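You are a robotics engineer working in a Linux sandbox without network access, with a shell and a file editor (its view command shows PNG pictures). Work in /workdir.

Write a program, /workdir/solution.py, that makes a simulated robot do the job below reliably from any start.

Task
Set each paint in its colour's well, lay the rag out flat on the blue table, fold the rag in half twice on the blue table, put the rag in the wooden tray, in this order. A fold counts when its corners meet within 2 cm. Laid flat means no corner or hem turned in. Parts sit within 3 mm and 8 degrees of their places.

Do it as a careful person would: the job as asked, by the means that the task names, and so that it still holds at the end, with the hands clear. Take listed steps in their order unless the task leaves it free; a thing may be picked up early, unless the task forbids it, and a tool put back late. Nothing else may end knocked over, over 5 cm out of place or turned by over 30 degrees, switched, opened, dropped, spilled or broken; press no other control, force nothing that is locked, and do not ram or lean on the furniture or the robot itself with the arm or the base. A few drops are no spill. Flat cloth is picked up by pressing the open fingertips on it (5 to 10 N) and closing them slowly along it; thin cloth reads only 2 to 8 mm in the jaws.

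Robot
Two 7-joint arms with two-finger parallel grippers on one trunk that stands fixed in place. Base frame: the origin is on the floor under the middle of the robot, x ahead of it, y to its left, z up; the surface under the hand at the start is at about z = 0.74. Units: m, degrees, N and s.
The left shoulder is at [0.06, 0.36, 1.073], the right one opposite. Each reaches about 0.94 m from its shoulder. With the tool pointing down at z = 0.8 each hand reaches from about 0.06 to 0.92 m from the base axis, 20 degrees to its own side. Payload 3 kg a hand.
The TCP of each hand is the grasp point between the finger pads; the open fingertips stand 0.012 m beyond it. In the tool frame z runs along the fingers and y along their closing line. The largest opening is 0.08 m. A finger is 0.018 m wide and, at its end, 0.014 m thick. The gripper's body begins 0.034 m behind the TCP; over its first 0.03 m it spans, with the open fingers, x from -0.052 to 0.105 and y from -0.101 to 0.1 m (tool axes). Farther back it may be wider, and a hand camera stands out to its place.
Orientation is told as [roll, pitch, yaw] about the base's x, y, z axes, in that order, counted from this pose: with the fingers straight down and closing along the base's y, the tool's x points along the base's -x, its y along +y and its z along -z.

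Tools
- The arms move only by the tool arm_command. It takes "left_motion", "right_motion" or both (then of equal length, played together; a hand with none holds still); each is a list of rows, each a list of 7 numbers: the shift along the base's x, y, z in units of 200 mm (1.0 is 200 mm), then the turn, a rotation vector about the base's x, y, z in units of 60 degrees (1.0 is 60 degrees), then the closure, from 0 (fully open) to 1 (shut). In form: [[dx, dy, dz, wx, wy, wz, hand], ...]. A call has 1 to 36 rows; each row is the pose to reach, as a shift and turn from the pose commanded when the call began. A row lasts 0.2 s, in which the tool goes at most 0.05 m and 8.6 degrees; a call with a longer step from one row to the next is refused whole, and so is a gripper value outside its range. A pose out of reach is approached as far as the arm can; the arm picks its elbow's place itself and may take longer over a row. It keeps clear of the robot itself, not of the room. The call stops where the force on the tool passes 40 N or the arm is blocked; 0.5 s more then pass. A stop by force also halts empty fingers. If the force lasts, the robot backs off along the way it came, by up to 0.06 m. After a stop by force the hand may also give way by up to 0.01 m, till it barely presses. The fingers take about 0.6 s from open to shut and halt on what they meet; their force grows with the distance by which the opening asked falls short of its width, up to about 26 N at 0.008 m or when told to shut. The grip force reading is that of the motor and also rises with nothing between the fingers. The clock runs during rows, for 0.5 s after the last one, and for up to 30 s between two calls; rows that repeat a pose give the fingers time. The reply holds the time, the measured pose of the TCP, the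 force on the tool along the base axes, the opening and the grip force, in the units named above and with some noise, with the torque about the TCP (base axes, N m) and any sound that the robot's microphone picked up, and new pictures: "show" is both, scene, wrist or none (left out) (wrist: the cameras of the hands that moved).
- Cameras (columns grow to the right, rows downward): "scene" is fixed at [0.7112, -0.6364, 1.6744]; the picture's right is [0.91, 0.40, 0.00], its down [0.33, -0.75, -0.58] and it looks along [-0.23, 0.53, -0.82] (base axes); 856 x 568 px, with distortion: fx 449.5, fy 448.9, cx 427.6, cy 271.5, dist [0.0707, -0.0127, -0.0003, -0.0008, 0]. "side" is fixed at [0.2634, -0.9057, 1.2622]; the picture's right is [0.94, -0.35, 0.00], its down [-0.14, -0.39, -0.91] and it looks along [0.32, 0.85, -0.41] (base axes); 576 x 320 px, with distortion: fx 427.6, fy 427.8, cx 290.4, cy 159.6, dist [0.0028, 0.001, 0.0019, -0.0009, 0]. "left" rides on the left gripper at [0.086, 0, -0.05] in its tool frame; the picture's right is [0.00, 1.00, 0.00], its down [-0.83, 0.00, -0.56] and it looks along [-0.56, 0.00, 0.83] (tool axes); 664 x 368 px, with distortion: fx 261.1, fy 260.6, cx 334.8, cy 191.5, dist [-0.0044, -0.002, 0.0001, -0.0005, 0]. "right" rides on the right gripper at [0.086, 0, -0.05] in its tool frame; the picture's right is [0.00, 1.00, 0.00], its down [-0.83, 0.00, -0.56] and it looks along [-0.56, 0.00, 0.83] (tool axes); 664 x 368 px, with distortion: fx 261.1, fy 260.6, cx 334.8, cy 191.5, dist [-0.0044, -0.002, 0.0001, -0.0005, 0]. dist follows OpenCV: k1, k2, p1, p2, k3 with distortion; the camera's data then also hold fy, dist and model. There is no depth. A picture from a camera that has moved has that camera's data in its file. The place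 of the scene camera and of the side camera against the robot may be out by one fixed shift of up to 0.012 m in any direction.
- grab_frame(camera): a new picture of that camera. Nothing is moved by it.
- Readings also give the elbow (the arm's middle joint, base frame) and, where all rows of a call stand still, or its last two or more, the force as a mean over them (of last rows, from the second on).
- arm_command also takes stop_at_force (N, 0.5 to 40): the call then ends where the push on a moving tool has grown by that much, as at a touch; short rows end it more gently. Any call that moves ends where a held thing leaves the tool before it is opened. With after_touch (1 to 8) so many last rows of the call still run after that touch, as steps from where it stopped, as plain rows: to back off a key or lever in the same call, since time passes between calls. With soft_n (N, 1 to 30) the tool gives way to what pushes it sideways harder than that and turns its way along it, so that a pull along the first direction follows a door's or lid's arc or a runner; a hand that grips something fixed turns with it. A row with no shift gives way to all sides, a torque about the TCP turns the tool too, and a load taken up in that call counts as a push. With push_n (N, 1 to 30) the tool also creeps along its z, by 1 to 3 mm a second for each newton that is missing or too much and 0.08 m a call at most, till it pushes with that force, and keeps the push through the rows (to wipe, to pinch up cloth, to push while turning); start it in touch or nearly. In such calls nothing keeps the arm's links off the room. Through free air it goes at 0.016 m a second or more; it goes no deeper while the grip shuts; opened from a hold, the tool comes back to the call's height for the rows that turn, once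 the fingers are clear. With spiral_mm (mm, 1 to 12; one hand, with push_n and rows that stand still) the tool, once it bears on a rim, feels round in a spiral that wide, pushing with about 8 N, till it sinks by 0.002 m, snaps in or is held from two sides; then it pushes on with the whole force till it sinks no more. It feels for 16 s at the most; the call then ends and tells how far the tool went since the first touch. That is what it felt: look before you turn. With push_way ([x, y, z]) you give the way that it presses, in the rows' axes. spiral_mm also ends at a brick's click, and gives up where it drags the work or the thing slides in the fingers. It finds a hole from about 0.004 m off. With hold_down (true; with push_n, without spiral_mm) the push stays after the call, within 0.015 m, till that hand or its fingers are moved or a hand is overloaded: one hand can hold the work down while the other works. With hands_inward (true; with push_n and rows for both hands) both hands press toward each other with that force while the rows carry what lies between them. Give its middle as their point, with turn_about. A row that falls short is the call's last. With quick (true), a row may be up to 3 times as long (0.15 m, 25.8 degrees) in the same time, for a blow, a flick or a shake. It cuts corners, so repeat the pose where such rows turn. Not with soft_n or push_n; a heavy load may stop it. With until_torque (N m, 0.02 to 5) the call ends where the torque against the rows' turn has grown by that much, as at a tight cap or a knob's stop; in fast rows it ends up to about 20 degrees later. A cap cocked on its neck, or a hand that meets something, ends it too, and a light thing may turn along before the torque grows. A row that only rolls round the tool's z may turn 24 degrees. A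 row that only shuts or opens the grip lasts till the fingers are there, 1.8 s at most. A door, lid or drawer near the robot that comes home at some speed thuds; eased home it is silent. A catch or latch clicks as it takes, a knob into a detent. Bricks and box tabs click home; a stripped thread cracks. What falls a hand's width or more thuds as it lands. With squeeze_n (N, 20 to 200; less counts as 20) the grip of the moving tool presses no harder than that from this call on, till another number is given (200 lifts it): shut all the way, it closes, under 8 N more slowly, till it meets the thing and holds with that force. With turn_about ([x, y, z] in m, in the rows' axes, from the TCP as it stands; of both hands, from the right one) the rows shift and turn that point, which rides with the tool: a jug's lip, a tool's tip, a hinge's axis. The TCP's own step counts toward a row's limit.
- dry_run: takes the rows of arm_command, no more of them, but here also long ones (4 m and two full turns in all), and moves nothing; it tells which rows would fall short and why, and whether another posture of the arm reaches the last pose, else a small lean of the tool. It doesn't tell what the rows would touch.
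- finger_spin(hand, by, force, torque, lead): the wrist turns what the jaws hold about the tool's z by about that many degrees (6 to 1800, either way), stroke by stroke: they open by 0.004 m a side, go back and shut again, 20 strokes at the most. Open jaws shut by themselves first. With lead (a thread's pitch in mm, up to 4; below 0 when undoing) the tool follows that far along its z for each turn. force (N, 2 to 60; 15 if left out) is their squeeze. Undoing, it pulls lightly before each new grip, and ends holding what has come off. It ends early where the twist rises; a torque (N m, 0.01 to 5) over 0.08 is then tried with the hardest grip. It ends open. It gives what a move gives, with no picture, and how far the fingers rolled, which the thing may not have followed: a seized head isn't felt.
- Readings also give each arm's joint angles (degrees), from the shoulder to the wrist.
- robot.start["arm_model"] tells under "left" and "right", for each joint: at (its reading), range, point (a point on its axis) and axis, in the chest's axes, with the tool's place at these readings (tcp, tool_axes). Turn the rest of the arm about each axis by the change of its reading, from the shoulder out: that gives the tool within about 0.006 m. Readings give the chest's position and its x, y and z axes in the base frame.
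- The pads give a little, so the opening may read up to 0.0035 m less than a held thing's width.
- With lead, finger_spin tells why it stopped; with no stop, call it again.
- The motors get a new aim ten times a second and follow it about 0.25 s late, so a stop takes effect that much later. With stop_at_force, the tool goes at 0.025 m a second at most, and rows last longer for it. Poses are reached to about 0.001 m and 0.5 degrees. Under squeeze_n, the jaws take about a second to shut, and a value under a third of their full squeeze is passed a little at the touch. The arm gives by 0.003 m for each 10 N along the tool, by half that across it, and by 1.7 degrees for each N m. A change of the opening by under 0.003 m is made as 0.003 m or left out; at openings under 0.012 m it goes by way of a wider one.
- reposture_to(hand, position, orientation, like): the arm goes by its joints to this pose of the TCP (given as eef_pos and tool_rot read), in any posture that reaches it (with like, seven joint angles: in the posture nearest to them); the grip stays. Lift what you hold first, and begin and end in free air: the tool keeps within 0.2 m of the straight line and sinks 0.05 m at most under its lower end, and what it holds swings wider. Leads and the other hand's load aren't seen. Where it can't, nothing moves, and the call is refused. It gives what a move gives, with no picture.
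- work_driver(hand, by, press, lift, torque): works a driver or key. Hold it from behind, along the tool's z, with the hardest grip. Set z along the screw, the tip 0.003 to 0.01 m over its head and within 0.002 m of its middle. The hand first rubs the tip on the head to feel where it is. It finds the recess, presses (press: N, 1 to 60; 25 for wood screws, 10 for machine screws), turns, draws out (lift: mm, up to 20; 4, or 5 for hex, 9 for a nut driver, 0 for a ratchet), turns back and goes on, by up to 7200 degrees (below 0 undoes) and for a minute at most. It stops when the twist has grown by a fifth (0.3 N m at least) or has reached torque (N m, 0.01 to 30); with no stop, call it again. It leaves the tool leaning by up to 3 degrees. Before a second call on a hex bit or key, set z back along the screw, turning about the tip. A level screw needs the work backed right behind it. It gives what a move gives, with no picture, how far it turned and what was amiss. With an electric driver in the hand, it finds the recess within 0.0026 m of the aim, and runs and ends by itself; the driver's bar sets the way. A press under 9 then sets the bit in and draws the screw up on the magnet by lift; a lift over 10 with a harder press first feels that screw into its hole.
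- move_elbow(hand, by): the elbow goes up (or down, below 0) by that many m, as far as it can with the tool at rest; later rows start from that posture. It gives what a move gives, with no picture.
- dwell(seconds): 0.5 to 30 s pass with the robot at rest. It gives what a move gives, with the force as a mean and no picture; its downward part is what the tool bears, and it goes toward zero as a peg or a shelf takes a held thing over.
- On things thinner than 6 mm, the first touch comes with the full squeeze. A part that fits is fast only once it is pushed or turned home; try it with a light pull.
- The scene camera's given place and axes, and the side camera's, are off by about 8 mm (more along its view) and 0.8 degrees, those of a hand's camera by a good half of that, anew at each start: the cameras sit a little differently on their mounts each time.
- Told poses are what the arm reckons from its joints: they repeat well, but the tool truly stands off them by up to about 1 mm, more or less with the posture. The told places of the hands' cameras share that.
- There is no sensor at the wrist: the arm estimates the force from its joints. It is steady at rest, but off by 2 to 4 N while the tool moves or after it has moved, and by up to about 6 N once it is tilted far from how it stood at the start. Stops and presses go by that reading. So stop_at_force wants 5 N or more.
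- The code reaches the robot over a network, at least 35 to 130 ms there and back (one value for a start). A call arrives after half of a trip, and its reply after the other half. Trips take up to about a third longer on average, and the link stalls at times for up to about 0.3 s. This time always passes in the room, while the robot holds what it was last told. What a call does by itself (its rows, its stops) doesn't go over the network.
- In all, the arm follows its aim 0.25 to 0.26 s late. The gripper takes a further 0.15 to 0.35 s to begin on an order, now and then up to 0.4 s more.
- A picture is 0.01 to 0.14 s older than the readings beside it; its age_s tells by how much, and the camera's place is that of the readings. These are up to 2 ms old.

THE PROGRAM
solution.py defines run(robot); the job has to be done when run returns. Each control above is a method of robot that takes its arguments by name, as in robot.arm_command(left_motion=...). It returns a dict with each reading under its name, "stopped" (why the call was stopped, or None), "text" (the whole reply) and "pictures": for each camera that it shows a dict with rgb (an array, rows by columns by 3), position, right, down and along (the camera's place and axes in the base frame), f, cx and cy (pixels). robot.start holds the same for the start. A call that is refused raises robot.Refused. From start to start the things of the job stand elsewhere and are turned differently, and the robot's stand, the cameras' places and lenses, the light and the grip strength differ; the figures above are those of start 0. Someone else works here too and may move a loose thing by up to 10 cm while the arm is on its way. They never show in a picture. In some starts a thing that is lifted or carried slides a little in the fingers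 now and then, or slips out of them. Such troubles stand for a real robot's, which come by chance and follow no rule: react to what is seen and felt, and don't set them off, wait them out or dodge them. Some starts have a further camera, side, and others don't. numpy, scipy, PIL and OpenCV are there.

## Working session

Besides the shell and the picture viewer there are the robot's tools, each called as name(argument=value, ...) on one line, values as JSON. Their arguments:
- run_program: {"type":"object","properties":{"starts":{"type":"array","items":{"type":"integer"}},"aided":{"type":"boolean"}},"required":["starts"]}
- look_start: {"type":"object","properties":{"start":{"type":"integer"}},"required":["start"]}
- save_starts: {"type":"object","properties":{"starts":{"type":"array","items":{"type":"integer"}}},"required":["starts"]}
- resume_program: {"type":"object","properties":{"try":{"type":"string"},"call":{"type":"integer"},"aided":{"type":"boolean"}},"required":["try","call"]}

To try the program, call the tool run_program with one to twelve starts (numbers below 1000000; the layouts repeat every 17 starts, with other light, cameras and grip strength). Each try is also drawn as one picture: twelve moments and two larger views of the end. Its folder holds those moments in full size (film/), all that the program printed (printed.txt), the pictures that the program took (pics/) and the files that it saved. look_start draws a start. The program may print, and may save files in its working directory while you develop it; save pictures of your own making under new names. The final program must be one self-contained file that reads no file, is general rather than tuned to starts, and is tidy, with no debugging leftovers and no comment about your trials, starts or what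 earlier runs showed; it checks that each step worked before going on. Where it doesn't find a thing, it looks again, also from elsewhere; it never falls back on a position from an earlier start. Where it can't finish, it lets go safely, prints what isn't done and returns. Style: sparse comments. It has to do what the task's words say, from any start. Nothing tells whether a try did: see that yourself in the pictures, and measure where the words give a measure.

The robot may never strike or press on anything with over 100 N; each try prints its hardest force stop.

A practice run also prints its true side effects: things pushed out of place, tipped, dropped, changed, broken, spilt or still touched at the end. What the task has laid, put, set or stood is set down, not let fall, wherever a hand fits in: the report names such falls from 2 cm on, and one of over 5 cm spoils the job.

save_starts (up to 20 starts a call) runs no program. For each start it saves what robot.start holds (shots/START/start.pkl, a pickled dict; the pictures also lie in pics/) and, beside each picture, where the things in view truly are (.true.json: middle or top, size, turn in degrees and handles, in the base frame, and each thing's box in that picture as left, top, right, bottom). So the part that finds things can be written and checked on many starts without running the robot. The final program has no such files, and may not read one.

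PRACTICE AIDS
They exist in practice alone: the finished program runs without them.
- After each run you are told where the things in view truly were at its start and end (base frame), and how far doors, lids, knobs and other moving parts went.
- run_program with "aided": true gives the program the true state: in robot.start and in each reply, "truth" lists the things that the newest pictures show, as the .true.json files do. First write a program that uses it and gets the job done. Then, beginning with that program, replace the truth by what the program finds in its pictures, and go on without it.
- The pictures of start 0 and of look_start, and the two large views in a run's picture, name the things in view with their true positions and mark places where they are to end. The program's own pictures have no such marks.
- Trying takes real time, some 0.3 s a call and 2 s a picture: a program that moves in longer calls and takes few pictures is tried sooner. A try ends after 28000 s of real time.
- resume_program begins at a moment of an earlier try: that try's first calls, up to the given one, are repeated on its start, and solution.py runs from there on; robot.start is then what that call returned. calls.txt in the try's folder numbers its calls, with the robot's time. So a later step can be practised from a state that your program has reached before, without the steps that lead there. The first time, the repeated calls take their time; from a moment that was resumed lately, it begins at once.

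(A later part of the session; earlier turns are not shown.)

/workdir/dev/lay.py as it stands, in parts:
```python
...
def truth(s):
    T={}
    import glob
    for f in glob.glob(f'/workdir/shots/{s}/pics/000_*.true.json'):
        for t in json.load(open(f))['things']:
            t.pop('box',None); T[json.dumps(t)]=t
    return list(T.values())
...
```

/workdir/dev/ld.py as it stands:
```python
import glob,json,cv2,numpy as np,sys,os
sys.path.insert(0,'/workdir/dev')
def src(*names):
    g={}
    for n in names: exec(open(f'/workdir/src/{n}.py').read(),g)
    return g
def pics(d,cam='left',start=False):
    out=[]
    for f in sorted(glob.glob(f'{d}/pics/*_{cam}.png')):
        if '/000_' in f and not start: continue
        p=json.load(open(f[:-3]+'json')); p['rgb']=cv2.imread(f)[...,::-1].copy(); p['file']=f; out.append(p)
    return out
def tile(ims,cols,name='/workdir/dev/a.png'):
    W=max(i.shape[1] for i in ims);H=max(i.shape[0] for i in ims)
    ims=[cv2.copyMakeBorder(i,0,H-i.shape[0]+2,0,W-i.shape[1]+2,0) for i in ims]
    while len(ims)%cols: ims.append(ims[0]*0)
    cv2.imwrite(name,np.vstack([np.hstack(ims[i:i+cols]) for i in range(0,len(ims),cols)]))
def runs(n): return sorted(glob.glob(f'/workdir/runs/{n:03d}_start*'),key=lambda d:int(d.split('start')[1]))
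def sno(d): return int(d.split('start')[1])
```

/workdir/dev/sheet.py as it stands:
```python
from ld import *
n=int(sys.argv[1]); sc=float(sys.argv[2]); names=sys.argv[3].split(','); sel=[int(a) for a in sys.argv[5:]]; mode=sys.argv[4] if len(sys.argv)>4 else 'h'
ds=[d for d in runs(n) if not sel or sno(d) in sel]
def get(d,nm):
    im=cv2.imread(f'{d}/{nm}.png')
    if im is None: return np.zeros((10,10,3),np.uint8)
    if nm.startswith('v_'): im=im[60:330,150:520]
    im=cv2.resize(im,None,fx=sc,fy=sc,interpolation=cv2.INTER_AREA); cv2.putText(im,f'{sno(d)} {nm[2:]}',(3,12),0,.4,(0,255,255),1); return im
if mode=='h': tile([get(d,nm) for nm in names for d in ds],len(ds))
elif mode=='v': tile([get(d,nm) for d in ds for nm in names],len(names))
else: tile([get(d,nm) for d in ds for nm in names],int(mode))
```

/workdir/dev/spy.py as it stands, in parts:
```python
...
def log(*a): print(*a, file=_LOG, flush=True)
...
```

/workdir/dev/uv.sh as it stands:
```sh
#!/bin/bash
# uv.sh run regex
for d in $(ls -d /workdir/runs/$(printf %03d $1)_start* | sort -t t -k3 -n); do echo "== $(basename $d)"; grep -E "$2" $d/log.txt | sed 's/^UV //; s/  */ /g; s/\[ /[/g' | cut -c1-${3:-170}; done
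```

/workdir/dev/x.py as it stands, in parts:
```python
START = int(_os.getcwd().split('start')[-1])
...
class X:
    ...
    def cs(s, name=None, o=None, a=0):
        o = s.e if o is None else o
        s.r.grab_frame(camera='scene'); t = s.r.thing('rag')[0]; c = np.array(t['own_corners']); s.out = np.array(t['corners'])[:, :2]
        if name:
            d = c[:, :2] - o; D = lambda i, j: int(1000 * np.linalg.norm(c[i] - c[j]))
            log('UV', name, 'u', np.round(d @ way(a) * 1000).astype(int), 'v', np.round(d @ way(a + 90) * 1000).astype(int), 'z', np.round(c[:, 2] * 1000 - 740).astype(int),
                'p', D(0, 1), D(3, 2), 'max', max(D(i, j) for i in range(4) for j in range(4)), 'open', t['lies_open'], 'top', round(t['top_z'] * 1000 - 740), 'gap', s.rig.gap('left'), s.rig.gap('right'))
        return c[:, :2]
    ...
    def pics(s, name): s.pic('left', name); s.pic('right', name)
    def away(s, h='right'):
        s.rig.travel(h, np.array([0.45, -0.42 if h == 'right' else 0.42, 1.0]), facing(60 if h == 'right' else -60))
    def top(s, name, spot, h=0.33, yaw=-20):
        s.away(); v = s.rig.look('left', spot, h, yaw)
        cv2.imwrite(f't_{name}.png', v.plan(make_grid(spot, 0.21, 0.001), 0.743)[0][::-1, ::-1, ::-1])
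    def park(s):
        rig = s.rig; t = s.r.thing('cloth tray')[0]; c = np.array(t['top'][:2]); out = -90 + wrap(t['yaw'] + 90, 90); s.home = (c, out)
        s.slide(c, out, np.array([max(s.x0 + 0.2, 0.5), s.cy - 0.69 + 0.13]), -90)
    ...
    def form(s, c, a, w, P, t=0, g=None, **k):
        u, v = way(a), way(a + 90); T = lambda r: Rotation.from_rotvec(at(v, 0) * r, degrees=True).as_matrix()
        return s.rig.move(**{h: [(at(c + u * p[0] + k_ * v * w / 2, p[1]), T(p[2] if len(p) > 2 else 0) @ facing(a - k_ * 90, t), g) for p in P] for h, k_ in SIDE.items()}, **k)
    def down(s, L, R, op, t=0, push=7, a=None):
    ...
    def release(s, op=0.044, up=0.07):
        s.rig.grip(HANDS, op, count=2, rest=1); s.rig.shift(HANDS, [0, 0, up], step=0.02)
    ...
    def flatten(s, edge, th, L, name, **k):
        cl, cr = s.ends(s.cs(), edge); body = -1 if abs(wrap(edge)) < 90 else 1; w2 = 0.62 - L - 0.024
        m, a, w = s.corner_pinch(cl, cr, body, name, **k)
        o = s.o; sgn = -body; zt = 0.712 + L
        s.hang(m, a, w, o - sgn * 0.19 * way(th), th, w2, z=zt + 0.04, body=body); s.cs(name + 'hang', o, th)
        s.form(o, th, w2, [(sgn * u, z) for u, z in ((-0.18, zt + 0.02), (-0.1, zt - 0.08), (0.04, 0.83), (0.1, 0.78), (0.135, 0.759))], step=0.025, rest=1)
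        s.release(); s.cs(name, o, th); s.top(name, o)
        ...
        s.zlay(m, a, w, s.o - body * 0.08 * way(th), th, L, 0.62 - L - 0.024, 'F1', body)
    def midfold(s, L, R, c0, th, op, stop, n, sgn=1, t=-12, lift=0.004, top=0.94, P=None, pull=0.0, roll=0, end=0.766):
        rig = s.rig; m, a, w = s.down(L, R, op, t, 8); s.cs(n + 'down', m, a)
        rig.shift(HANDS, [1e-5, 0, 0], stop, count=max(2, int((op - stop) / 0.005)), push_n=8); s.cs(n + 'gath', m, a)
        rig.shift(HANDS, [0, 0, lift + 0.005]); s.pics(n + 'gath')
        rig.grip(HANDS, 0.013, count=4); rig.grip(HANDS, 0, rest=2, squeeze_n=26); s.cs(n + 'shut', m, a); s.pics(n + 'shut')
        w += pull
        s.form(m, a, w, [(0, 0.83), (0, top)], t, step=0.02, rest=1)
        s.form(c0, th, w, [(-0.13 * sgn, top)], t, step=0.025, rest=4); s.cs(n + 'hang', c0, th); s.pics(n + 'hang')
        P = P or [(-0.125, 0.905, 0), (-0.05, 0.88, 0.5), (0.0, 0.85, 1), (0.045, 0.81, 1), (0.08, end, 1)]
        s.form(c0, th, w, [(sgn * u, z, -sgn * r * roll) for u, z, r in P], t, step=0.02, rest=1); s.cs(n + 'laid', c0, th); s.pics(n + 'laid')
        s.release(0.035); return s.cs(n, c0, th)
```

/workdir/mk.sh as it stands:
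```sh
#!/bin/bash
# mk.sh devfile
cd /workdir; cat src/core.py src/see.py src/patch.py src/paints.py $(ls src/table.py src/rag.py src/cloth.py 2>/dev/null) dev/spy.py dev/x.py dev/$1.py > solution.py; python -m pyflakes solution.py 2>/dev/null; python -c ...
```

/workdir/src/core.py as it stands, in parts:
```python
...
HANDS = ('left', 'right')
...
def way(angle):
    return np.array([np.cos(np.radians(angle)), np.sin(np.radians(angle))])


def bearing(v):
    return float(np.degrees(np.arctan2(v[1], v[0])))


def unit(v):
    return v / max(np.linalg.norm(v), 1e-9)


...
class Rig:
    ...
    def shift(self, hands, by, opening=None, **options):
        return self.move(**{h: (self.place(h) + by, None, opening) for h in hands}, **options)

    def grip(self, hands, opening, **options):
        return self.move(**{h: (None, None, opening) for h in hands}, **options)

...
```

View /workdir/dev/a.png

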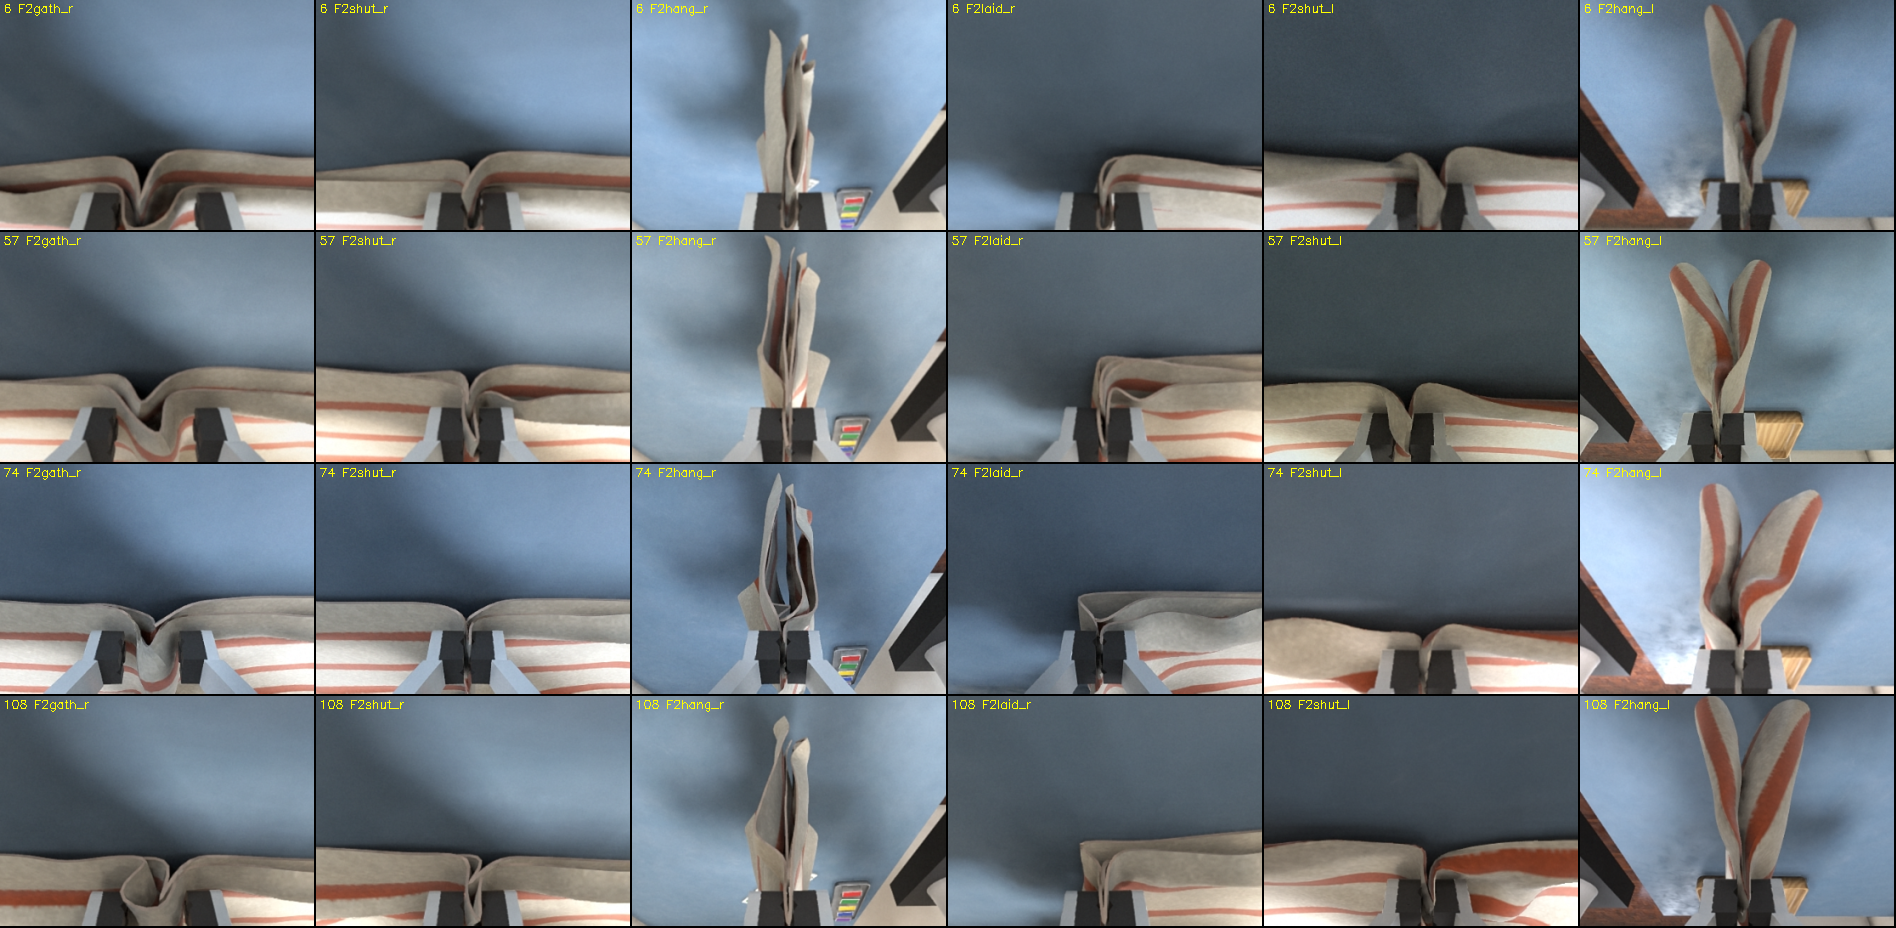

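```bash
cd /workdir && dev/uv.sh 37 "^UV F1" 110 | awk '/==/{p=($2~/start(6|57|74|142)$/)} p'; python dev/sheet.py 37 0.85 v_Z0_l,v_Z1_l,v_Z0_r,v_Z1_r,v_F1near_l,v_F1near_r v 6 57 74 142; cp dev/a.png dev/b.png;  python dev/sheet.py 37 1.1 t_F1 4 6 57 74 142; python - <<'E'
import cv2,numpy as np
a=cv2.imread('/workdir/dev/b.png');b=cv2.imread('/workdir/dev/a.png');b=cv2.copyMakeBorder(b,0,0,0,a.shape[1]-b.shape[1],0);cv2.imwrite('/workdir/dev/a.png',np.vstack([a,b]))
E
```

```text
== 037_start6
F1hang u [-30 0 -1 -31] v [-147 -131 178 145] z [340 31 41 332] p 310 294 max 442 open 0.13 top 340 gap 0.0029
F1half u [170 -25 21 170] v [-146 -131 182 144] z [166 1 6 160] p 256 217 max 394 open 0.62 top 166 gap 0.0029
F1near u [4 -25 -6 47] v [-124 -132 183 163] z [44 1 8 36] p 52 62 max 315 open 0.52 top 44 gap 0.0029 0.0026
F1down u [-6 -22 -28 11] v [-122 -132 186 168] z [30 1 6 24] p 34 46 max 317 open 0.51 top 30 gap 0.0029 0.002
F1 u [-9 3 -23 -4] v [-150 -157 159 147] z [16 1 6 17] p 20 24 max 317 open 0.52 top 19 gap 0.0438 0.0435
== 037_start57
F1hang u [-31 -15 -27 -30] v [-145 -135 177 150] z [334 34 42 320] p 300 279 max 435 open 0.11 top 336 gap 0.0
F1half u [170 -13 1 171] v [-145 -136 180 148] z [162 1 7 147] p 244 222 max 397 open 0.62 top 163 gap 0.0025 
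F1near u [15 -5 -10 28] v [-124 -133 182 168] z [39 1 7 25] p 43 43 max 314 open 0.5 top 41 gap 0.0025 0.0028
F1down u [13 -2 -23 9] v [-120 -133 185 173] z [27 1 7 11] p 32 33 max 318 open 0.5 top 27 gap 0.0025 0.0028
F1 u [-5 4 -13 -1] v [-149 -157 162 151] z [21 1 5 10] p 22 16 max 318 open 0.51 top 23 gap 0.0437 0.0437
== 037_start74
F1hang u [-32 -12 -7 -36] v [-158 -122 187 153] z [318 31 48 304] p 289 259 max 438 open 0.11 top 331 gap 0.00
F1half u [169 -14 14 163] v [-157 -120 194 153] z [146 1 7 131] p 236 198 max 408 open 0.59 top 159 gap 0.0024
F1near u [14 2 -1 35] v [-122 -115 199 188] z [23 1 7 9] p 25 37 max 321 open 0.5 top 36 gap 0.0024 0.0026
F1down u [19 14 -20 6] v [-115 -110 203 194] z [10 1 3 3] p 11 26 max 319 open 0.49 top 23 gap 0.0024 0.0026
F1 u [-8 12 -18 -5] v [-153 -152 161 152] z [8 1 4 4] p 21 16 max 315 open 0.51 top 19 gap 0.0444 0.0436
== 037_start142
F1hang u [-30 -31 -32 -6] v [160 -161 -169 135] z [299 298 10 13] p 320 305 max 437 open 0.08 top 312 gap 0.00
F1half u [160 159 -21 -16] v [159 -161 -168 141] z [135 137 15 1] p 320 309 max 392 open 0.63 top 151 gap 0.00
F1near u [11 6 -33 -13] v [145 -174 -170 142] z [22 24 14 1] p 318 312 max 318 open 0.52 top 38 gap 0.0031 0.0
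F1down u [5 -15 -49 -11] v [144 -175 -168 143] z [10 11 13 1] p 319 313 max 319 open 0.52 top 25 gap 0.0031 0.
F1 u [3 5 -14 3] v [159 -159 -155 158] z [7 5 15 2] p 318 313 max 318 open 0.52 top 20 gap 0.0439 0.0435
```

View /workdir/dev/a.png

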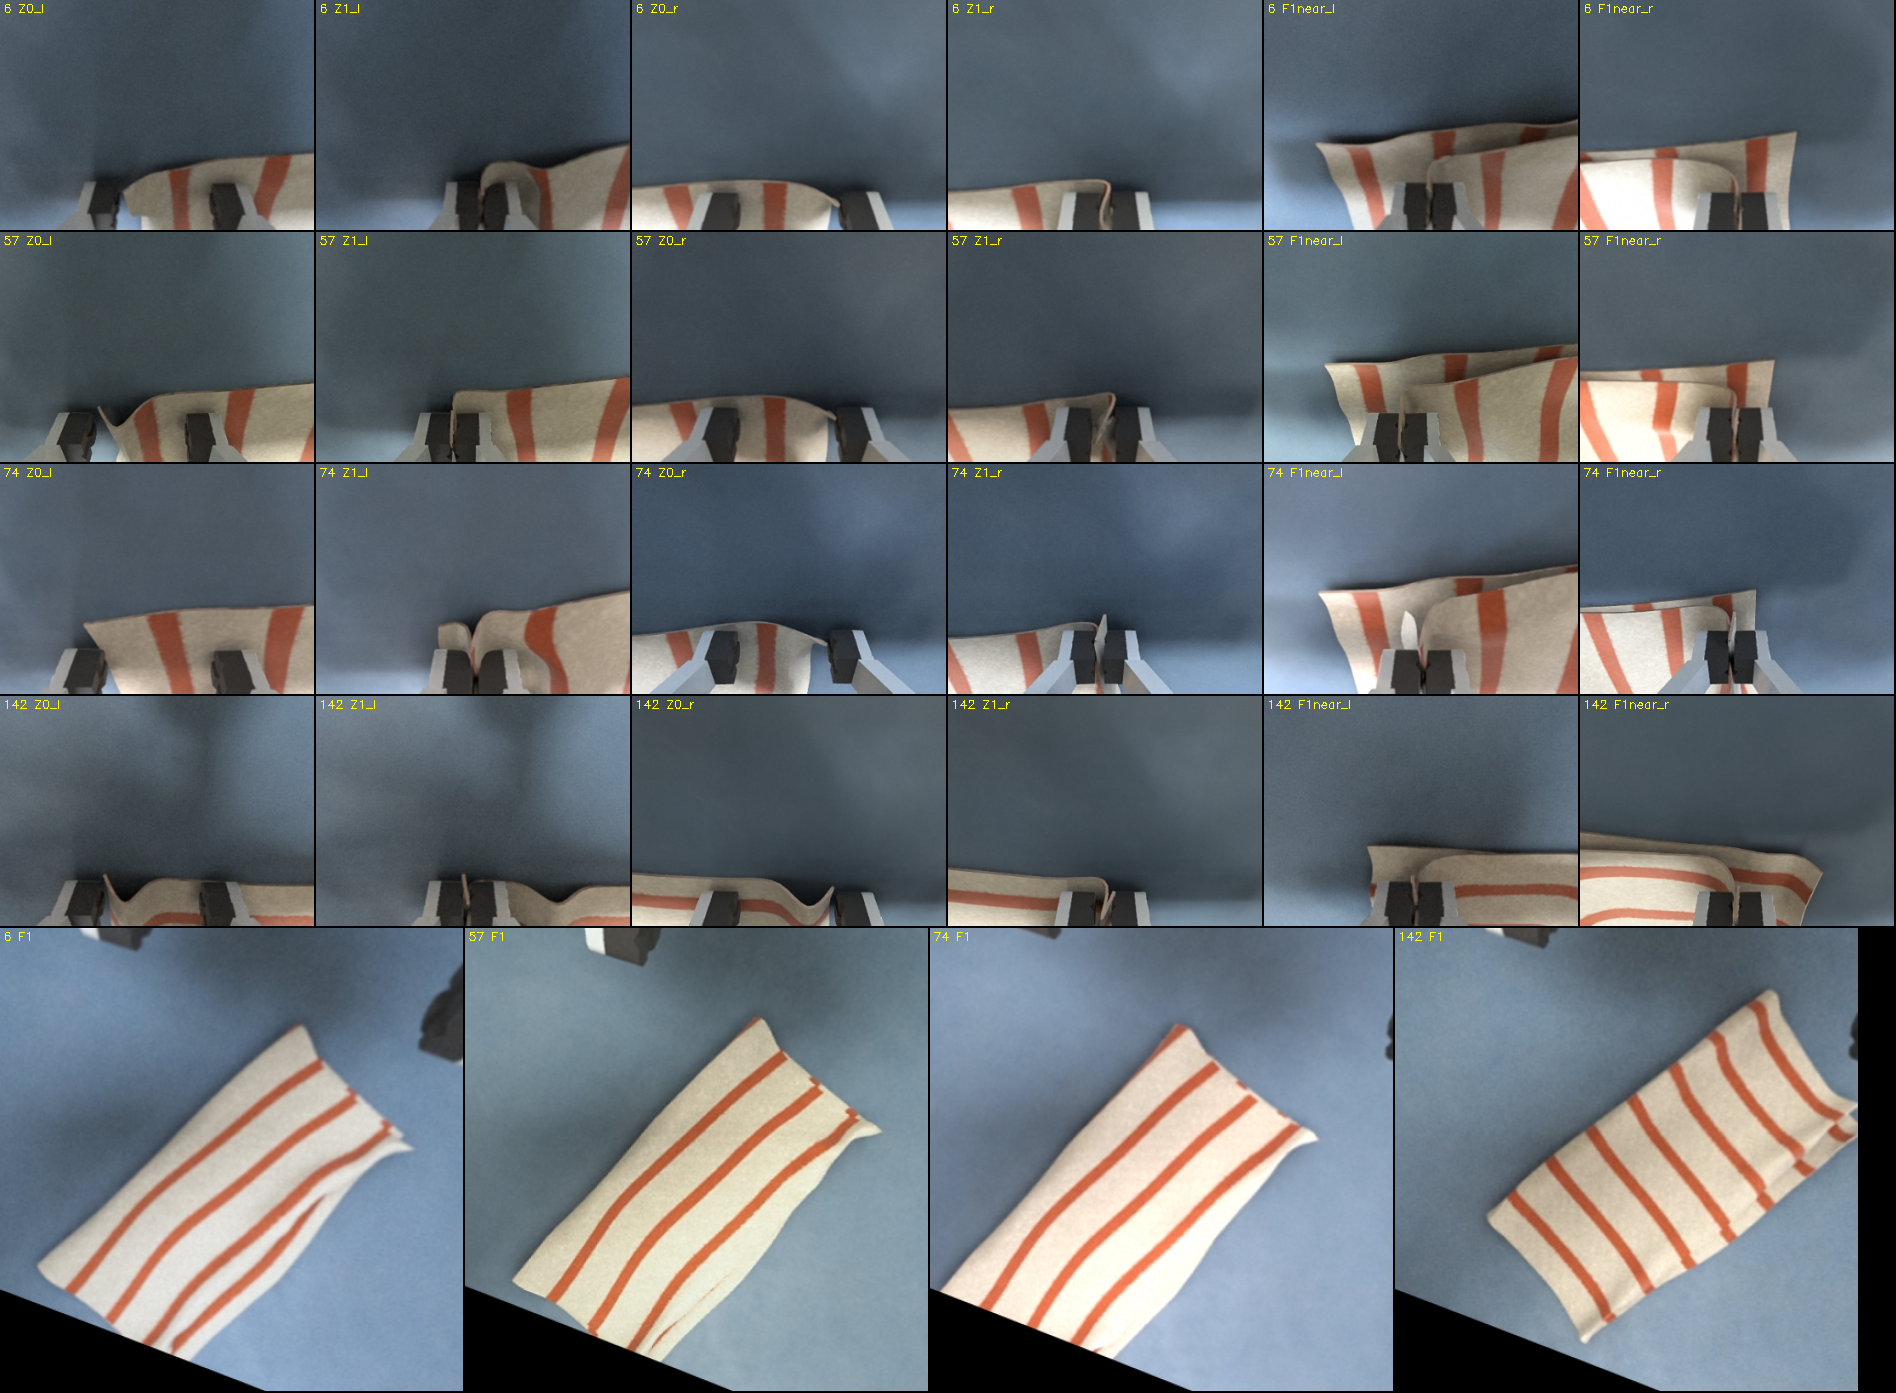

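```bash
cd /workdir
python - <<'E'
s=open('/workdir/dev/x.py').read()
s=s.replace("w2 = 0.62 - L - 0.024","w2 = 0.294")
a=s.index("    def midfold(")
s=s[:a]+'''    def midfold(s, L, R, c0, th, op, stop, n, sgn=1, t=-12, lift=0.004, top=0.95, pull=0.0, roll=0, end=0.766, push=8, drag=0.0):
        rig = s.rig; m, a, w = s.down(L, R, op, t, push); s.cs(n + 'down', m, a); s.pics(n + 'down')
        rig.shift(HANDS, [1e-5, 0, 0], stop, count=max(2, int((op - stop) / 0.006)), push_n=push); s.cs(n + 'gath', m, a)
        if lift:
            rig.shift(HANDS, [0, 0, lift + 0.005]); rig.grip(HANDS, 0.013, count=4); rig.grip(HANDS, 0, rest=2, squeeze_n=26)
        else: rig.grip(HANDS, 0, rest=2, squeeze_n=26, push_n=push)
        s.cs(n + 'shut', m, a); s.pics(n + 'shut')
        s.form(m, a, w, [(0, 0.83), (0, top)], t, step=0.02, rest=1); w += pull
        s.form(c0, th, w, [(-0.10 * sgn, top, -sgn * roll)], t, step=0.025, rest=4); s.cs(n + 'hang', c0, th); s.pics(n + 'hang')
        e = min(roll, 15)
        P = [(-0.10, 0.915, roll), (-0.05, 0.885, roll), (0.0, 0.85, roll), (0.045, 0.81, min(roll, 30)), (0.075, end + e * 0.0005, e)]
        s.form(c0, th, w, [(sgn * u, z, -sgn * r) for u, z, r in P], t, step=0.02, rest=1); s.cs(n + 'laid', c0, th); s.pics(n + 'laid')
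        s.release(0.03); c = s.cs(n, c0, th); s.top(n, c0, 0.28); return c
'''
open('/workdir/dev/x.py','w').write(s)
E
cat > dev/q1.py <<'E'

def run(robot):
    x = X(robot); rig = x.rig; k = START // 17 % 12
    x.away('left'); x.park()
    x.flatten(0, 0, 0.32, 'A')
    c = x.cs(); L, R = c[0] + 0.16 * unit(c[3] - c[0]), c[1] + 0.16 * unit(c[2] - c[1]); v = unit(L - R)
    x.midfold(L - 0.016 * v, R + 0.016 * v, x.o + [0, 0.03], 45, [0.06, 0.068][k % 2], 0.013, 'F1', t=0, lift=0, roll=[0, 45][k // 2 % 2], end=0.762)
    c = x.cs(); i = np.argsort(c @ way(-45)); S = c.mean(0); u = unit(c[i[2:]].sum(0) - c[i[:2]].sum(0)); a = bearing(u); v = way(a + 90)
    W = np.sort((x.out - S) @ v)[2:].mean(); log('W', W)
    op, stop, roll = [(0.06, 0.034, 0), (0.06, 0.034, 45), (0.066, 0.042, 45)][k // 4]
    x.midfold(S + (W - 0.02) * v, S + 0.016 * v, x.o, 0, op, stop, 'F2', roll=roll)
E
./mk.sh q1; cd dev; python - <<'E'
from lay import *
for s in range(17):
    T=truth(s); t=[a for a in T if a['name']=='blue table'][0]['top']; y=[a for a in T if a['name']=='cloth tray'][0]
    print(s, round(t[0]-.34,3), t[1], y['top'][:2], y['yaw'], end=' | ')
E
```

```text
0 0.355 0.19 [0.554, -0.078] -62.0 | 1 0.305 0.19 [0.501, -0.035] -96.0 | 2 0.505 0.09 [0.777, -0.135] -116.0 | 3 0.455 0.19 [0.716, -0.063] -87.0 | 4 0.455 0.29 [0.633, 0.043] -120.0 | 5 0.455 0.19 [0.665, -0.062] -94.0 | 6 0.255 0.14 [0.512, -0.154] -74.0 | 7 0.355 0.09 [0.587, -0.158] -114.0 | 8 0.355 0.14 [0.582, -0.078] -81.0 | 9 0.405 0.14 [0.62, -0.118] -122.0 | 10 0.355 0.24 [0.636, -0.047] -86.0 | 11 0.355 0.14 [0.485, -0.171] -91.0 | 12 0.455 0.24 [0.75, -0.062] -97.0 | 13 0.355 0.09 [0.642, -0.185] -96.0 | 14 0.355 0.24 [0.544, 0.02] -88.0 | 15 0.405 0.14 [0.635, -0.104] -63.0 | 16 0.405 0.24 [0.59, 0.034] -67.0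 | 
```

run_program(starts=[6,23,40,57,74,91,108,125,142,159,176,193], aided=true)

```text
start 6: the program ran to its end; ended at 144 s after 97 calls; force stops 0; side effects: cloth tray was pushed out of place; picture: runs/038_start6/film.png
truly, at the start (base frame, m): enamel palette middle [0.499, 0.372, 0.745], turned 59.0 degrees; paint pan middle [0.314, 0.455, 0.751], turned -86.0 degrees; paint pan middle [0.321, 0.362, 0.751], turned -81.0 degrees; paint pan middle [0.307, 0.547, 0.751], turned -91.0 degrees; paint pan middle [0.31, 0.501, 0.751], turned -81.0 degrees; paint pan middle [0.317, 0.408, 0.751], turned -91.0 degrees; rag middle [0.467, 0.144, 0.75], its own corners [[0.326, 0.244, 0.741], [0.329, 0.07, 0.744], [0.614, 0.023, 0.741], [0.604, 0.235, 0.741]], 59% lying open; blue table top [0.595, 0.14, 0.74], turned 90.0 degrees; cloth tray top [0.512, -0.154, 0.745], turned -74.0 degrees; wooden tray middle [0.512, -0.154, 0.755], turned -74.0 degrees; grey paint tray middle [0.314, 0.455, 0.745], turned -86.0 degrees
truly, at the end (base frame, m): enamel palette middle [0.499, 0.372, 0.745], turned 59.0 degrees; paint pan middle [0.314, 0.455, 0.751], turned -86.0 degrees; paint pan middle [0.321, 0.362, 0.751], turned -81.0 degrees; paint pan middle [0.307, 0.547, 0.751], turned -91.0 degrees; paint pan middle [0.31, 0.501, 0.751], turned -81.0 degrees; paint pan middle [0.317, 0.408, 0.751], turned -91.0 degrees; rag middle [0.616, 0.002, 0.751], its own corners [[0.532, -0.058, 0.746], [0.582, -0.047, 0.741], [0.532, -0.076, 0.741], [0.53, -0.058, 0.744]], 25% lying open; blue table top [0.595, 0.14, 0.74], turned 90.0 degrees; cloth tray top [0.5, -0.418, 0.745], turned -90.0 degrees; wooden tray middle [0.5, -0.418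, 0.755], turned -90.0 degrees

start 23: the program ran to its end; ended at 148 s after 97 calls; force stops 0; side effects: cloth tray was pushed out of place; picture: runs/038_start23/film.png
truly, at the start (base frame, m): enamel palette middle [0.499, 0.372, 0.745], turned 59.0 degrees; paint pan middle [0.314, 0.455, 0.751], turned -86.0 degrees; paint pan middle [0.32, 0.362, 0.751], turned -81.0 degrees; paint pan middle [0.307, 0.548, 0.751], turned -91.0 degrees; paint pan middle [0.31, 0.501, 0.751], turned -81.0 degrees; paint pan middle [0.317, 0.409, 0.751], turned -91.0 degrees; rag middle [0.467, 0.144, 0.75], its own corners [[0.325, 0.244, 0.741], [0.329, 0.07, 0.744], [0.614, 0.023, 0.741], [0.604, 0.236, 0.741]], 59% lying open; blue table top [0.595, 0.14, 0.74], turned 90.0 degrees; cloth tray top [0.512, -0.154, 0.745], turned -74.0 degrees; wooden tray middle [0.512, -0.154, 0.755], turned -74.0 degrees; grey paint tray middle [0.314, 0.455, 0.745], turned -86.0 degrees
truly, at the end (base frame, m): enamel palette middle [0.499, 0.372, 0.745], turned 59.0 degrees; paint pan middle [0.314, 0.455, 0.751], turned -86.0 degrees; paint pan middle [0.32, 0.362, 0.751], turned -81.0 degrees; paint pan middle [0.307, 0.548, 0.751], turned -91.0 degrees; paint pan middle [0.31, 0.501, 0.751], turned -81.0 degrees; paint pan middle [0.317, 0.409, 0.751], turned -91.0 degrees; rag middle [0.621, -0.003, 0.746], its own corners [[0.538, -0.088, 0.741], [0.583, -0.094, 0.741], [0.537, -0.061, 0.741], [0.538, -0.07, 0.744]], 27% lying open; blue table top [0.595, 0.14, 0.74], turned 90.0 degrees; cloth tray top [0.501, -0.418, 0.745], turned -90.0 degrees; wooden tray middle [0.501, -0.418, 0.755], turned -90.0 degrees

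start 40: the program ran to its end; ended at 140 s after 97 calls; force stops 0; side effects: cloth tray was pushed out of place; picture: runs/038_start40/film.png
truly, at the start (base frame, m): enamel palette middle [0.499, 0.372, 0.745], turned 59.0 degrees; paint pan middle [0.314, 0.455, 0.751], turned -86.0 degrees; paint pan middle [0.32, 0.362, 0.751], turned -81.0 degrees; paint pan middle [0.307, 0.548, 0.751], turned -91.0 degrees; paint pan middle [0.31, 0.501, 0.751], turned -81.0 degrees; paint pan middle [0.317, 0.409, 0.751], turned -91.0 degrees; rag middle [0.467, 0.144, 0.75], its own corners [[0.325, 0.244, 0.741], [0.329, 0.07, 0.744], [0.614, 0.023, 0.741], [0.604, 0.236, 0.741]], 59% lying open; blue table top [0.595, 0.14, 0.74], turned 90.0 degrees; cloth tray top [0.512, -0.154, 0.745], turned -74.0 degrees; wooden tray middle [0.512, -0.154, 0.755], turned -74.0 degrees; grey paint tray middle [0.314, 0.455, 0.745], turned -86.0 degrees
truly, at the end (base frame, m): enamel palette middle [0.499, 0.372, 0.745], turned 59.0 degrees; paint pan middle [0.314, 0.455, 0.751], turned -86.0 degrees; paint pan middle [0.32, 0.362, 0.751], turned -81.0 degrees; paint pan middle [0.307, 0.548, 0.751], turned -91.0 degrees; paint pan middle [0.31, 0.501, 0.751], turned -81.0 degrees; paint pan middle [0.317, 0.409, 0.751], turned -91.0 degrees; rag middle [0.616, 0.02, 0.748], its own corners [[0.533, -0.076, 0.741], [0.573, -0.072, 0.741], [0.555, 0.015, 0.741], [0.508, 0.016, 0.753]], 31% lying open; blue table top [0.595, 0.14, 0.74], turned 90.0 degrees; cloth tray top [0.501, -0.419, 0.745], turned -90.0 degrees; wooden tray middle [0.501, -0.419, 0.755], turned -90.0 degrees

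start 57: the program ran to its end; ended at 138 s after 97 calls; force stops 0; side effects: cloth tray was pushed out of place; picture: runs/038_start57/film.png
truly, at the start (base frame, m): enamel palette middle [0.499, 0.372, 0.745], turned 59.0 degrees; paint pan middle [0.314, 0.455, 0.751], turned -86.0 degrees; paint pan middle [0.321, 0.362, 0.751], turned -81.0 degrees; paint pan middle [0.307, 0.547, 0.751], turned -91.0 degrees; paint pan middle [0.31, 0.501, 0.751], turned -81.0 degrees; paint pan middle [0.317, 0.408, 0.751], turned -91.0 degrees; rag middle [0.467, 0.144, 0.75], its own corners [[0.326, 0.244, 0.741], [0.329, 0.07, 0.744], [0.614, 0.023, 0.741], [0.604, 0.235, 0.741]], 59% lying open; blue table top [0.595, 0.14, 0.74], turned 90.0 degrees; cloth tray top [0.512, -0.154, 0.745], turned -74.0 degrees; wooden tray middle [0.512, -0.154, 0.755], turned -74.0 degrees; grey paint tray middle [0.314, 0.455, 0.745], turned -86.0 degrees
truly, at the end (base frame, m): enamel palette middle [0.499, 0.372, 0.745], turned 59.0 degrees; paint pan middle [0.314, 0.455, 0.751], turned -86.0 degrees; paint pan middle [0.321, 0.362, 0.751], turned -81.0 degrees; paint pan middle [0.307, 0.547, 0.751], turned -91.0 degrees; paint pan middle [0.31, 0.501, 0.751], turned -81.0 degrees; paint pan middle [0.317, 0.408, 0.751], turned -91.0 degrees; rag middle [0.625, -0.002, 0.747], its own corners [[0.54, -0.061, 0.741], [0.569, -0.088, 0.741], [0.533, -0.058, 0.741], [0.533, -0.04, 0.745]], 27% lying open; blue table top [0.595, 0.14, 0.74], turned 90.0 degrees; cloth tray top [0.499, -0.419, 0.745], turned -90.0 degrees; wooden tray middle [0.499, -0.419, 0.755], turned -90.0 degrees

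start 74: the program ran to its end; ended at 158 s after 97 calls; force stops 0; side effects: cloth tray was pushed out of place; picture: runs/038_start74/film.png
truly, at the start (base frame, m): enamel palette middle [0.499, 0.372, 0.745], turned 59.0 degrees; paint pan middle [0.314, 0.455, 0.751], turned -86.0 degrees; paint pan middle [0.321, 0.362, 0.751], turned -81.0 degrees; paint pan middle [0.307, 0.547, 0.751], turned -91.0 degrees; paint pan middle [0.31, 0.501, 0.751], turned -81.0 degrees; paint pan middle [0.317, 0.408, 0.751], turned -91.0 degrees; rag middle [0.467, 0.144, 0.75], its own corners [[0.326, 0.244, 0.741], [0.329, 0.07, 0.744], [0.614, 0.023, 0.741], [0.604, 0.235, 0.741]], 59% lying open; blue table top [0.595, 0.14, 0.74], turned 90.0 degrees; cloth tray top [0.512, -0.154, 0.745], turned -74.0 degrees; wooden tray middle [0.512, -0.154, 0.755], turned -74.0 degrees; grey paint tray middle [0.314, 0.455, 0.745], turned -86.0 degrees
truly, at the end (base frame, m): enamel palette middle [0.499, 0.372, 0.745], turned 59.0 degrees; paint pan middle [0.314, 0.455, 0.751], turned -86.0 degrees; paint pan middle [0.321, 0.362, 0.751], turned -81.0 degrees; paint pan middle [0.307, 0.547, 0.751], turned -91.0 degrees; paint pan middle [0.31, 0.501, 0.751], turned -81.0 degrees; paint pan middle [0.317, 0.408, 0.751], turned -91.0 degrees; rag middle [0.623, 0.022, 0.749], its own corners [[0.536, -0.062, 0.741], [0.587, -0.089, 0.741], [0.517, 0.064, 0.746], [0.515, 0.047, 0.752]], 32% lying open; blue table top [0.595, 0.14, 0.74], turned 90.0 degrees; cloth tray top [0.499, -0.419, 0.745], turned -90.0 degrees; wooden tray middle [0.499, -0.419, 0.755], turned -90.0 degrees

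start 91: the program ran to its end; ended at 148 s after 97 calls; force stops 0; side effects: cloth tray was pushed out of place; picture: runs/038_start91/film.png
truly, at the start (base frame, m): enamel palette middle [0.499, 0.372, 0.745], turned 59.0 degrees; paint pan middle [0.314, 0.455, 0.751], turned -86.0 degrees; paint pan middle [0.32, 0.362, 0.751], turned -81.0 degrees; paint pan middle [0.307, 0.548, 0.751], turned -91.0 degrees; paint pan middle [0.31, 0.501, 0.751], turned -81.0 degrees; paint pan middle [0.317, 0.409, 0.751], turned -91.0 degrees; rag middle [0.467, 0.144, 0.75], its own corners [[0.325, 0.244, 0.741], [0.329, 0.07, 0.744], [0.614, 0.023, 0.741], [0.604, 0.236, 0.741]], 59% lying open; blue table top [0.595, 0.14, 0.74], turned 90.0 degrees; cloth tray top [0.512, -0.154, 0.745], turned -74.0 degrees; wooden tray middle [0.512, -0.154, 0.755], turned -74.0 degrees; grey paint tray middle [0.314, 0.455, 0.745], turned -86.0 degrees
truly, at the end (base frame, m): enamel palette middle [0.499, 0.372, 0.745], turned 59.0 degrees; paint pan middle [0.314, 0.455, 0.751], turned -86.0 degrees; paint pan middle [0.32, 0.362, 0.751], turned -81.0 degrees; paint pan middle [0.307, 0.548, 0.751], turned -91.0 degrees; paint pan middle [0.31, 0.501, 0.751], turned -81.0 degrees; paint pan middle [0.317, 0.409, 0.751], turned -91.0 degrees; rag middle [0.62, 0.014, 0.748], its own corners [[0.558, -0.104, 0.741], [0.577, -0.063, 0.741], [0.513, 0.029, 0.742], [0.526, 0.027, 0.741]], 32% lying open; blue table top [0.595, 0.14, 0.74], turned 90.0 degrees; cloth tray top [0.502, -0.418, 0.745], turned -90.0 degrees; wooden tray middle [0.502, -0.418, 0.755], turned -90.0 degrees

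start 108: the program ran to its end; ended at 141 s after 97 calls; force stops 0; side effects: cloth tray was pushed out of place; picture: runs/038_start108/film.png
truly, at the start (base frame, m): enamel palette middle [0.499, 0.372, 0.745], turned 59.0 degrees; paint pan middle [0.314, 0.455, 0.751], turned -86.0 degrees; paint pan middle [0.32, 0.362, 0.751], turned -81.0 degrees; paint pan middle [0.307, 0.548, 0.751], turned -91.0 degrees; paint pan middle [0.31, 0.501, 0.751], turned -81.0 degrees; paint pan middle [0.317, 0.409, 0.751], turned -91.0 degrees; rag middle [0.467, 0.144, 0.75], its own corners [[0.325, 0.244, 0.741], [0.329, 0.07, 0.744], [0.614, 0.023, 0.741], [0.604, 0.236, 0.741]], 59% lying open; blue table top [0.595, 0.14, 0.74], turned 90.0 degrees; cloth tray top [0.512, -0.154, 0.745], turned -74.0 degrees; wooden tray middle [0.512, -0.154, 0.755], turned -74.0 degrees; grey paint tray middle [0.314, 0.455, 0.745], turned -86.0 degrees
truly, at the end (base frame, m): enamel palette middle [0.499, 0.372, 0.745], turned 59.0 degrees; paint pan middle [0.314, 0.455, 0.751], turned -86.0 degrees; paint pan middle [0.32, 0.362, 0.751], turned -81.0 degrees; paint pan middle [0.307, 0.548, 0.751], turned -91.0 degrees; paint pan middle [0.31, 0.501, 0.751], turned -81.0 degrees; paint pan middle [0.317, 0.409, 0.751], turned -91.0 degrees; rag middle [0.636, 0.003, 0.752], its own corners [[0.537, -0.083, 0.741], [0.664, -0.076, 0.742], [0.574, -0.05, 0.741], [0.551, -0.029, 0.741]], 28% lying open; blue table top [0.595, 0.14, 0.74], turned 90.0 degrees; cloth tray top [0.501, -0.419, 0.745], turned -90.0 degrees; wooden tray middle [0.501, -0.419, 0.755], turned -90.0 degrees

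start 125: the program ran to its end; ended at 155 s after 97 calls; force stops 0; side effects: cloth tray was pushed out of place; picture: runs/038_start125/film.png
truly, at the start (base frame, m): enamel palette middle [0.499, 0.372, 0.745], turned 59.0 degrees; paint pan middle [0.314, 0.455, 0.751], turned -86.0 degrees; paint pan middle [0.32, 0.362, 0.751], turned -81.0 degrees; paint pan middle [0.307, 0.548, 0.751], turned -91.0 degrees; paint pan middle [0.31, 0.501, 0.751], turned -81.0 degrees; paint pan middle [0.317, 0.409, 0.751], turned -91.0 degrees; rag middle [0.467, 0.144, 0.75], its own corners [[0.325, 0.244, 0.741], [0.329, 0.07, 0.744], [0.614, 0.023, 0.741], [0.604, 0.236, 0.741]], 59% lying open; blue table top [0.595, 0.14, 0.74], turned 90.0 degrees; cloth tray top [0.512, -0.154, 0.745], turned -74.0 degrees; wooden tray middle [0.512, -0.154, 0.755], turned -74.0 degrees; grey paint tray middle [0.314, 0.455, 0.745], turned -86.0 degrees
truly, at the end (base frame, m): enamel palette middle [0.499, 0.372, 0.745], turned 59.0 degrees; paint pan middle [0.314, 0.455, 0.751], turned -86.0 degrees; paint pan middle [0.32, 0.362, 0.751], turned -81.0 degrees; paint pan middle [0.307, 0.548, 0.751], turned -91.0 degrees; paint pan middle [0.31, 0.501, 0.751], turned -81.0 degrees; paint pan middle [0.317, 0.409, 0.751], turned -91.0 degrees; rag middle [0.643, 0.001, 0.749], its own corners [[0.546, -0.078, 0.741], [0.62, -0.089, 0.741], [0.559, -0.061, 0.741], [0.552, -0.047, 0.742]], 28% lying open; blue table top [0.595, 0.14, 0.74], turned 90.0 degrees; cloth tray top [0.501, -0.418, 0.745], turned -90.0 degrees; wooden tray middle [0.501, -0.418, 0.755], turned -90.0 degrees

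start 142: the program ran to its end; ended at 146 s after 97 calls; force stops 0; side effects: cloth tray was pushed out of place; picture: runs/038_start142/film.png
truly, at the start (base frame, m): enamel palette middle [0.499, 0.372, 0.745], turned 59.0 degrees; paint pan middle [0.314, 0.455, 0.751], turned -86.0 degrees; paint pan middle [0.32, 0.362, 0.751], turned -81.0 degrees; paint pan middle [0.307, 0.548, 0.751], turned -91.0 degrees; paint pan middle [0.31, 0.501, 0.751], turned -81.0 degrees; paint pan middle [0.317, 0.409, 0.751], turned -91.0 degrees; rag middle [0.467, 0.144, 0.75], its own corners [[0.325, 0.244, 0.741], [0.329, 0.07, 0.744], [0.614, 0.023, 0.741], [0.604, 0.236, 0.741]], 59% lying open; blue table top [0.595, 0.14, 0.74], turned 90.0 degrees; cloth tray top [0.512, -0.154, 0.745], turned -74.0 degrees; wooden tray middle [0.512, -0.154, 0.755], turned -74.0 degrees; grey paint tray middle [0.314, 0.455, 0.745], turned -86.0 degrees
truly, at the end (base frame, m): enamel palette middle [0.499, 0.372, 0.745], turned 59.0 degrees; paint pan middle [0.314, 0.455, 0.751], turned -86.0 degrees; paint pan middle [0.32, 0.362, 0.751], turned -81.0 degrees; paint pan middle [0.307, 0.548, 0.751], turned -91.0 degrees; paint pan middle [0.31, 0.501, 0.751], turned -81.0 degrees; paint pan middle [0.317, 0.409, 0.751], turned -91.0 degrees; rag middle [0.64, 0.002, 0.749], its own corners [[0.551, -0.077, 0.741], [0.605, -0.083, 0.741], [0.562, -0.063, 0.741], [0.554, -0.056, 0.744]], 28% lying open; blue table top [0.595, 0.14, 0.74], turned 90.0 degrees; cloth tray top [0.499, -0.418, 0.745], turned -90.0 degrees; wooden tray middle [0.499, -0.418, 0.755], turned -90.0 degrees

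start 159: the program ran to its end; ended at 145 s after 97 calls; force stops 0; side effects: cloth tray was pushed out of place; picture: runs/038_start159/film.png
truly, at the start (base frame, m): enamel palette middle [0.499, 0.372, 0.745], turned 59.0 degrees; paint pan middle [0.314, 0.455, 0.751], turned -86.0 degrees; paint pan middle [0.32, 0.362, 0.751], turned -81.0 degrees; paint pan middle [0.307, 0.548, 0.751], turned -91.0 degrees; paint pan middle [0.31, 0.501, 0.751], turned -81.0 degrees; paint pan middle [0.317, 0.409, 0.751], turned -91.0 degrees; rag middle [0.467, 0.144, 0.75], its own corners [[0.325, 0.244, 0.741], [0.329, 0.07, 0.744], [0.614, 0.023, 0.741], [0.604, 0.236, 0.741]], 59% lying open; blue table top [0.595, 0.14, 0.74], turned 90.0 degrees; cloth tray top [0.512, -0.154, 0.745], turned -74.0 degrees; wooden tray middle [0.512, -0.154, 0.755], turned -74.0 degrees; grey paint tray middle [0.314, 0.455, 0.745], turned -86.0 degrees
truly, at the end (base frame, m): enamel palette middle [0.499, 0.372, 0.745], turned 59.0 degrees; paint pan middle [0.314, 0.455, 0.751], turned -86.0 degrees; paint pan middle [0.32, 0.362, 0.751], turned -81.0 degrees; paint pan middle [0.307, 0.548, 0.751], turned -91.0 degrees; paint pan middle [0.31, 0.501, 0.751], turned -81.0 degrees; paint pan middle [0.317, 0.409, 0.751], turned -91.0 degrees; rag middle [0.616, 0.017, 0.752], its own corners [[0.541, -0.09, 0.741], [0.611, -0.062, 0.741], [0.581, 0.008, 0.741], [0.509, 0.028, 0.743]], 30% lying open; blue table top [0.595, 0.14, 0.74], turned 90.0 degrees; cloth tray top [0.501, -0.418, 0.745], turned -90.0 degrees; wooden tray middle [0.501, -0.418, 0.755], turned -90.0 degrees

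start 176: the program ran to its end; ended at 151 s after 97 calls; force stops 0; side effects: cloth tray was pushed out of place; picture: runs/038_start176/film.png
truly, at the start (base frame, m): enamel palette middle [0.499, 0.372, 0.745], turned 59.0 degrees; paint pan middle [0.314, 0.455, 0.751], turned -86.0 degrees; paint pan middle [0.321, 0.362, 0.751], turned -81.0 degrees; paint pan middle [0.307, 0.547, 0.751], turned -91.0 degrees; paint pan middle [0.31, 0.501, 0.751], turned -81.0 degrees; paint pan middle [0.317, 0.408, 0.751], turned -91.0 degrees; rag middle [0.467, 0.144, 0.75], its own corners [[0.326, 0.244, 0.741], [0.329, 0.07, 0.744], [0.614, 0.023, 0.741], [0.604, 0.235, 0.741]], 59% lying open; blue table top [0.595, 0.14, 0.74], turned 90.0 degrees; cloth tray top [0.512, -0.154, 0.745], turned -74.0 degrees; wooden tray middle [0.512, -0.154, 0.755], turned -74.0 degrees; grey paint tray middle [0.314, 0.455, 0.745], turned -86.0 degrees
truly, at the end (base frame, m): enamel palette middle [0.499, 0.372, 0.745], turned 59.0 degrees; paint pan middle [0.314, 0.455, 0.751], turned -86.0 degrees; paint pan middle [0.321, 0.362, 0.751], turned -81.0 degrees; paint pan middle [0.307, 0.547, 0.751], turned -91.0 degrees; paint pan middle [0.31, 0.501, 0.751], turned -81.0 degrees; paint pan middle [0.317, 0.408, 0.751], turned -91.0 degrees; rag middle [0.645, -0.002, 0.748], its own corners [[0.553, -0.094, 0.741], [0.647, -0.1, 0.741], [0.571, -0.068, 0.741], [0.563, -0.063, 0.742]], 29% lying open; blue table top [0.595, 0.14, 0.74], turned 90.0 degrees; cloth tray top [0.5, -0.417, 0.745], turned -90.0 degrees; wooden tray middle [0.5, -0.417, 0.755], turned -90.0 degrees

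start 193: the program ran to its end; ended at 153 s after 97 calls; force stops 0; side effects: cloth tray was pushed out of place; picture: runs/038_start193/film.png
truly, at the start (base frame, m): enamel palette middle [0.499, 0.372, 0.745], turned 59.0 degrees; paint pan middle [0.314, 0.455, 0.751], turned -86.0 degrees; paint pan middle [0.32, 0.362, 0.751], turned -81.0 degrees; paint pan middle [0.307, 0.548, 0.751], turned -91.0 degrees; paint pan middle [0.31, 0.501, 0.751], turned -81.0 degrees; paint pan middle [0.317, 0.409, 0.751], turned -91.0 degrees; rag middle [0.467, 0.144, 0.75], its own corners [[0.325, 0.244, 0.741], [0.329, 0.07, 0.744], [0.614, 0.023, 0.741], [0.604, 0.236, 0.741]], 59% lying open; blue table top [0.595, 0.14, 0.74], turned 90.0 degrees; cloth tray top [0.512, -0.154, 0.745], turned -74.0 degrees; wooden tray middle [0.512, -0.154, 0.755], turned -74.0 degrees; grey paint tray middle [0.314, 0.455, 0.745], turned -86.0 degrees
truly, at the end (base frame, m): enamel palette middle [0.499, 0.372, 0.745], turned 59.0 degrees; paint pan middle [0.314, 0.455, 0.751], turned -86.0 degrees; paint pan middle [0.32, 0.362, 0.751], turned -81.0 degrees; paint pan middle [0.307, 0.548, 0.751], turned -91.0 degrees; paint pan middle [0.31, 0.501, 0.751], turned -81.0 degrees; paint pan middle [0.317, 0.409, 0.751], turned -91.0 degrees; rag middle [0.626, -0.009, 0.75], its own corners [[0.527, -0.092, 0.741], [0.607, -0.085, 0.741], [0.546, -0.055, 0.741], [0.544, -0.063, 0.75]], 27% lying open; blue table top [0.595, 0.14, 0.74], turned 90.0 degrees; cloth tray top [0.5, -0.418, 0.745], turned -90.0 degrees; wooden tray middle [0.5, -0.418, 0.755], turned -90.0 degrees
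```

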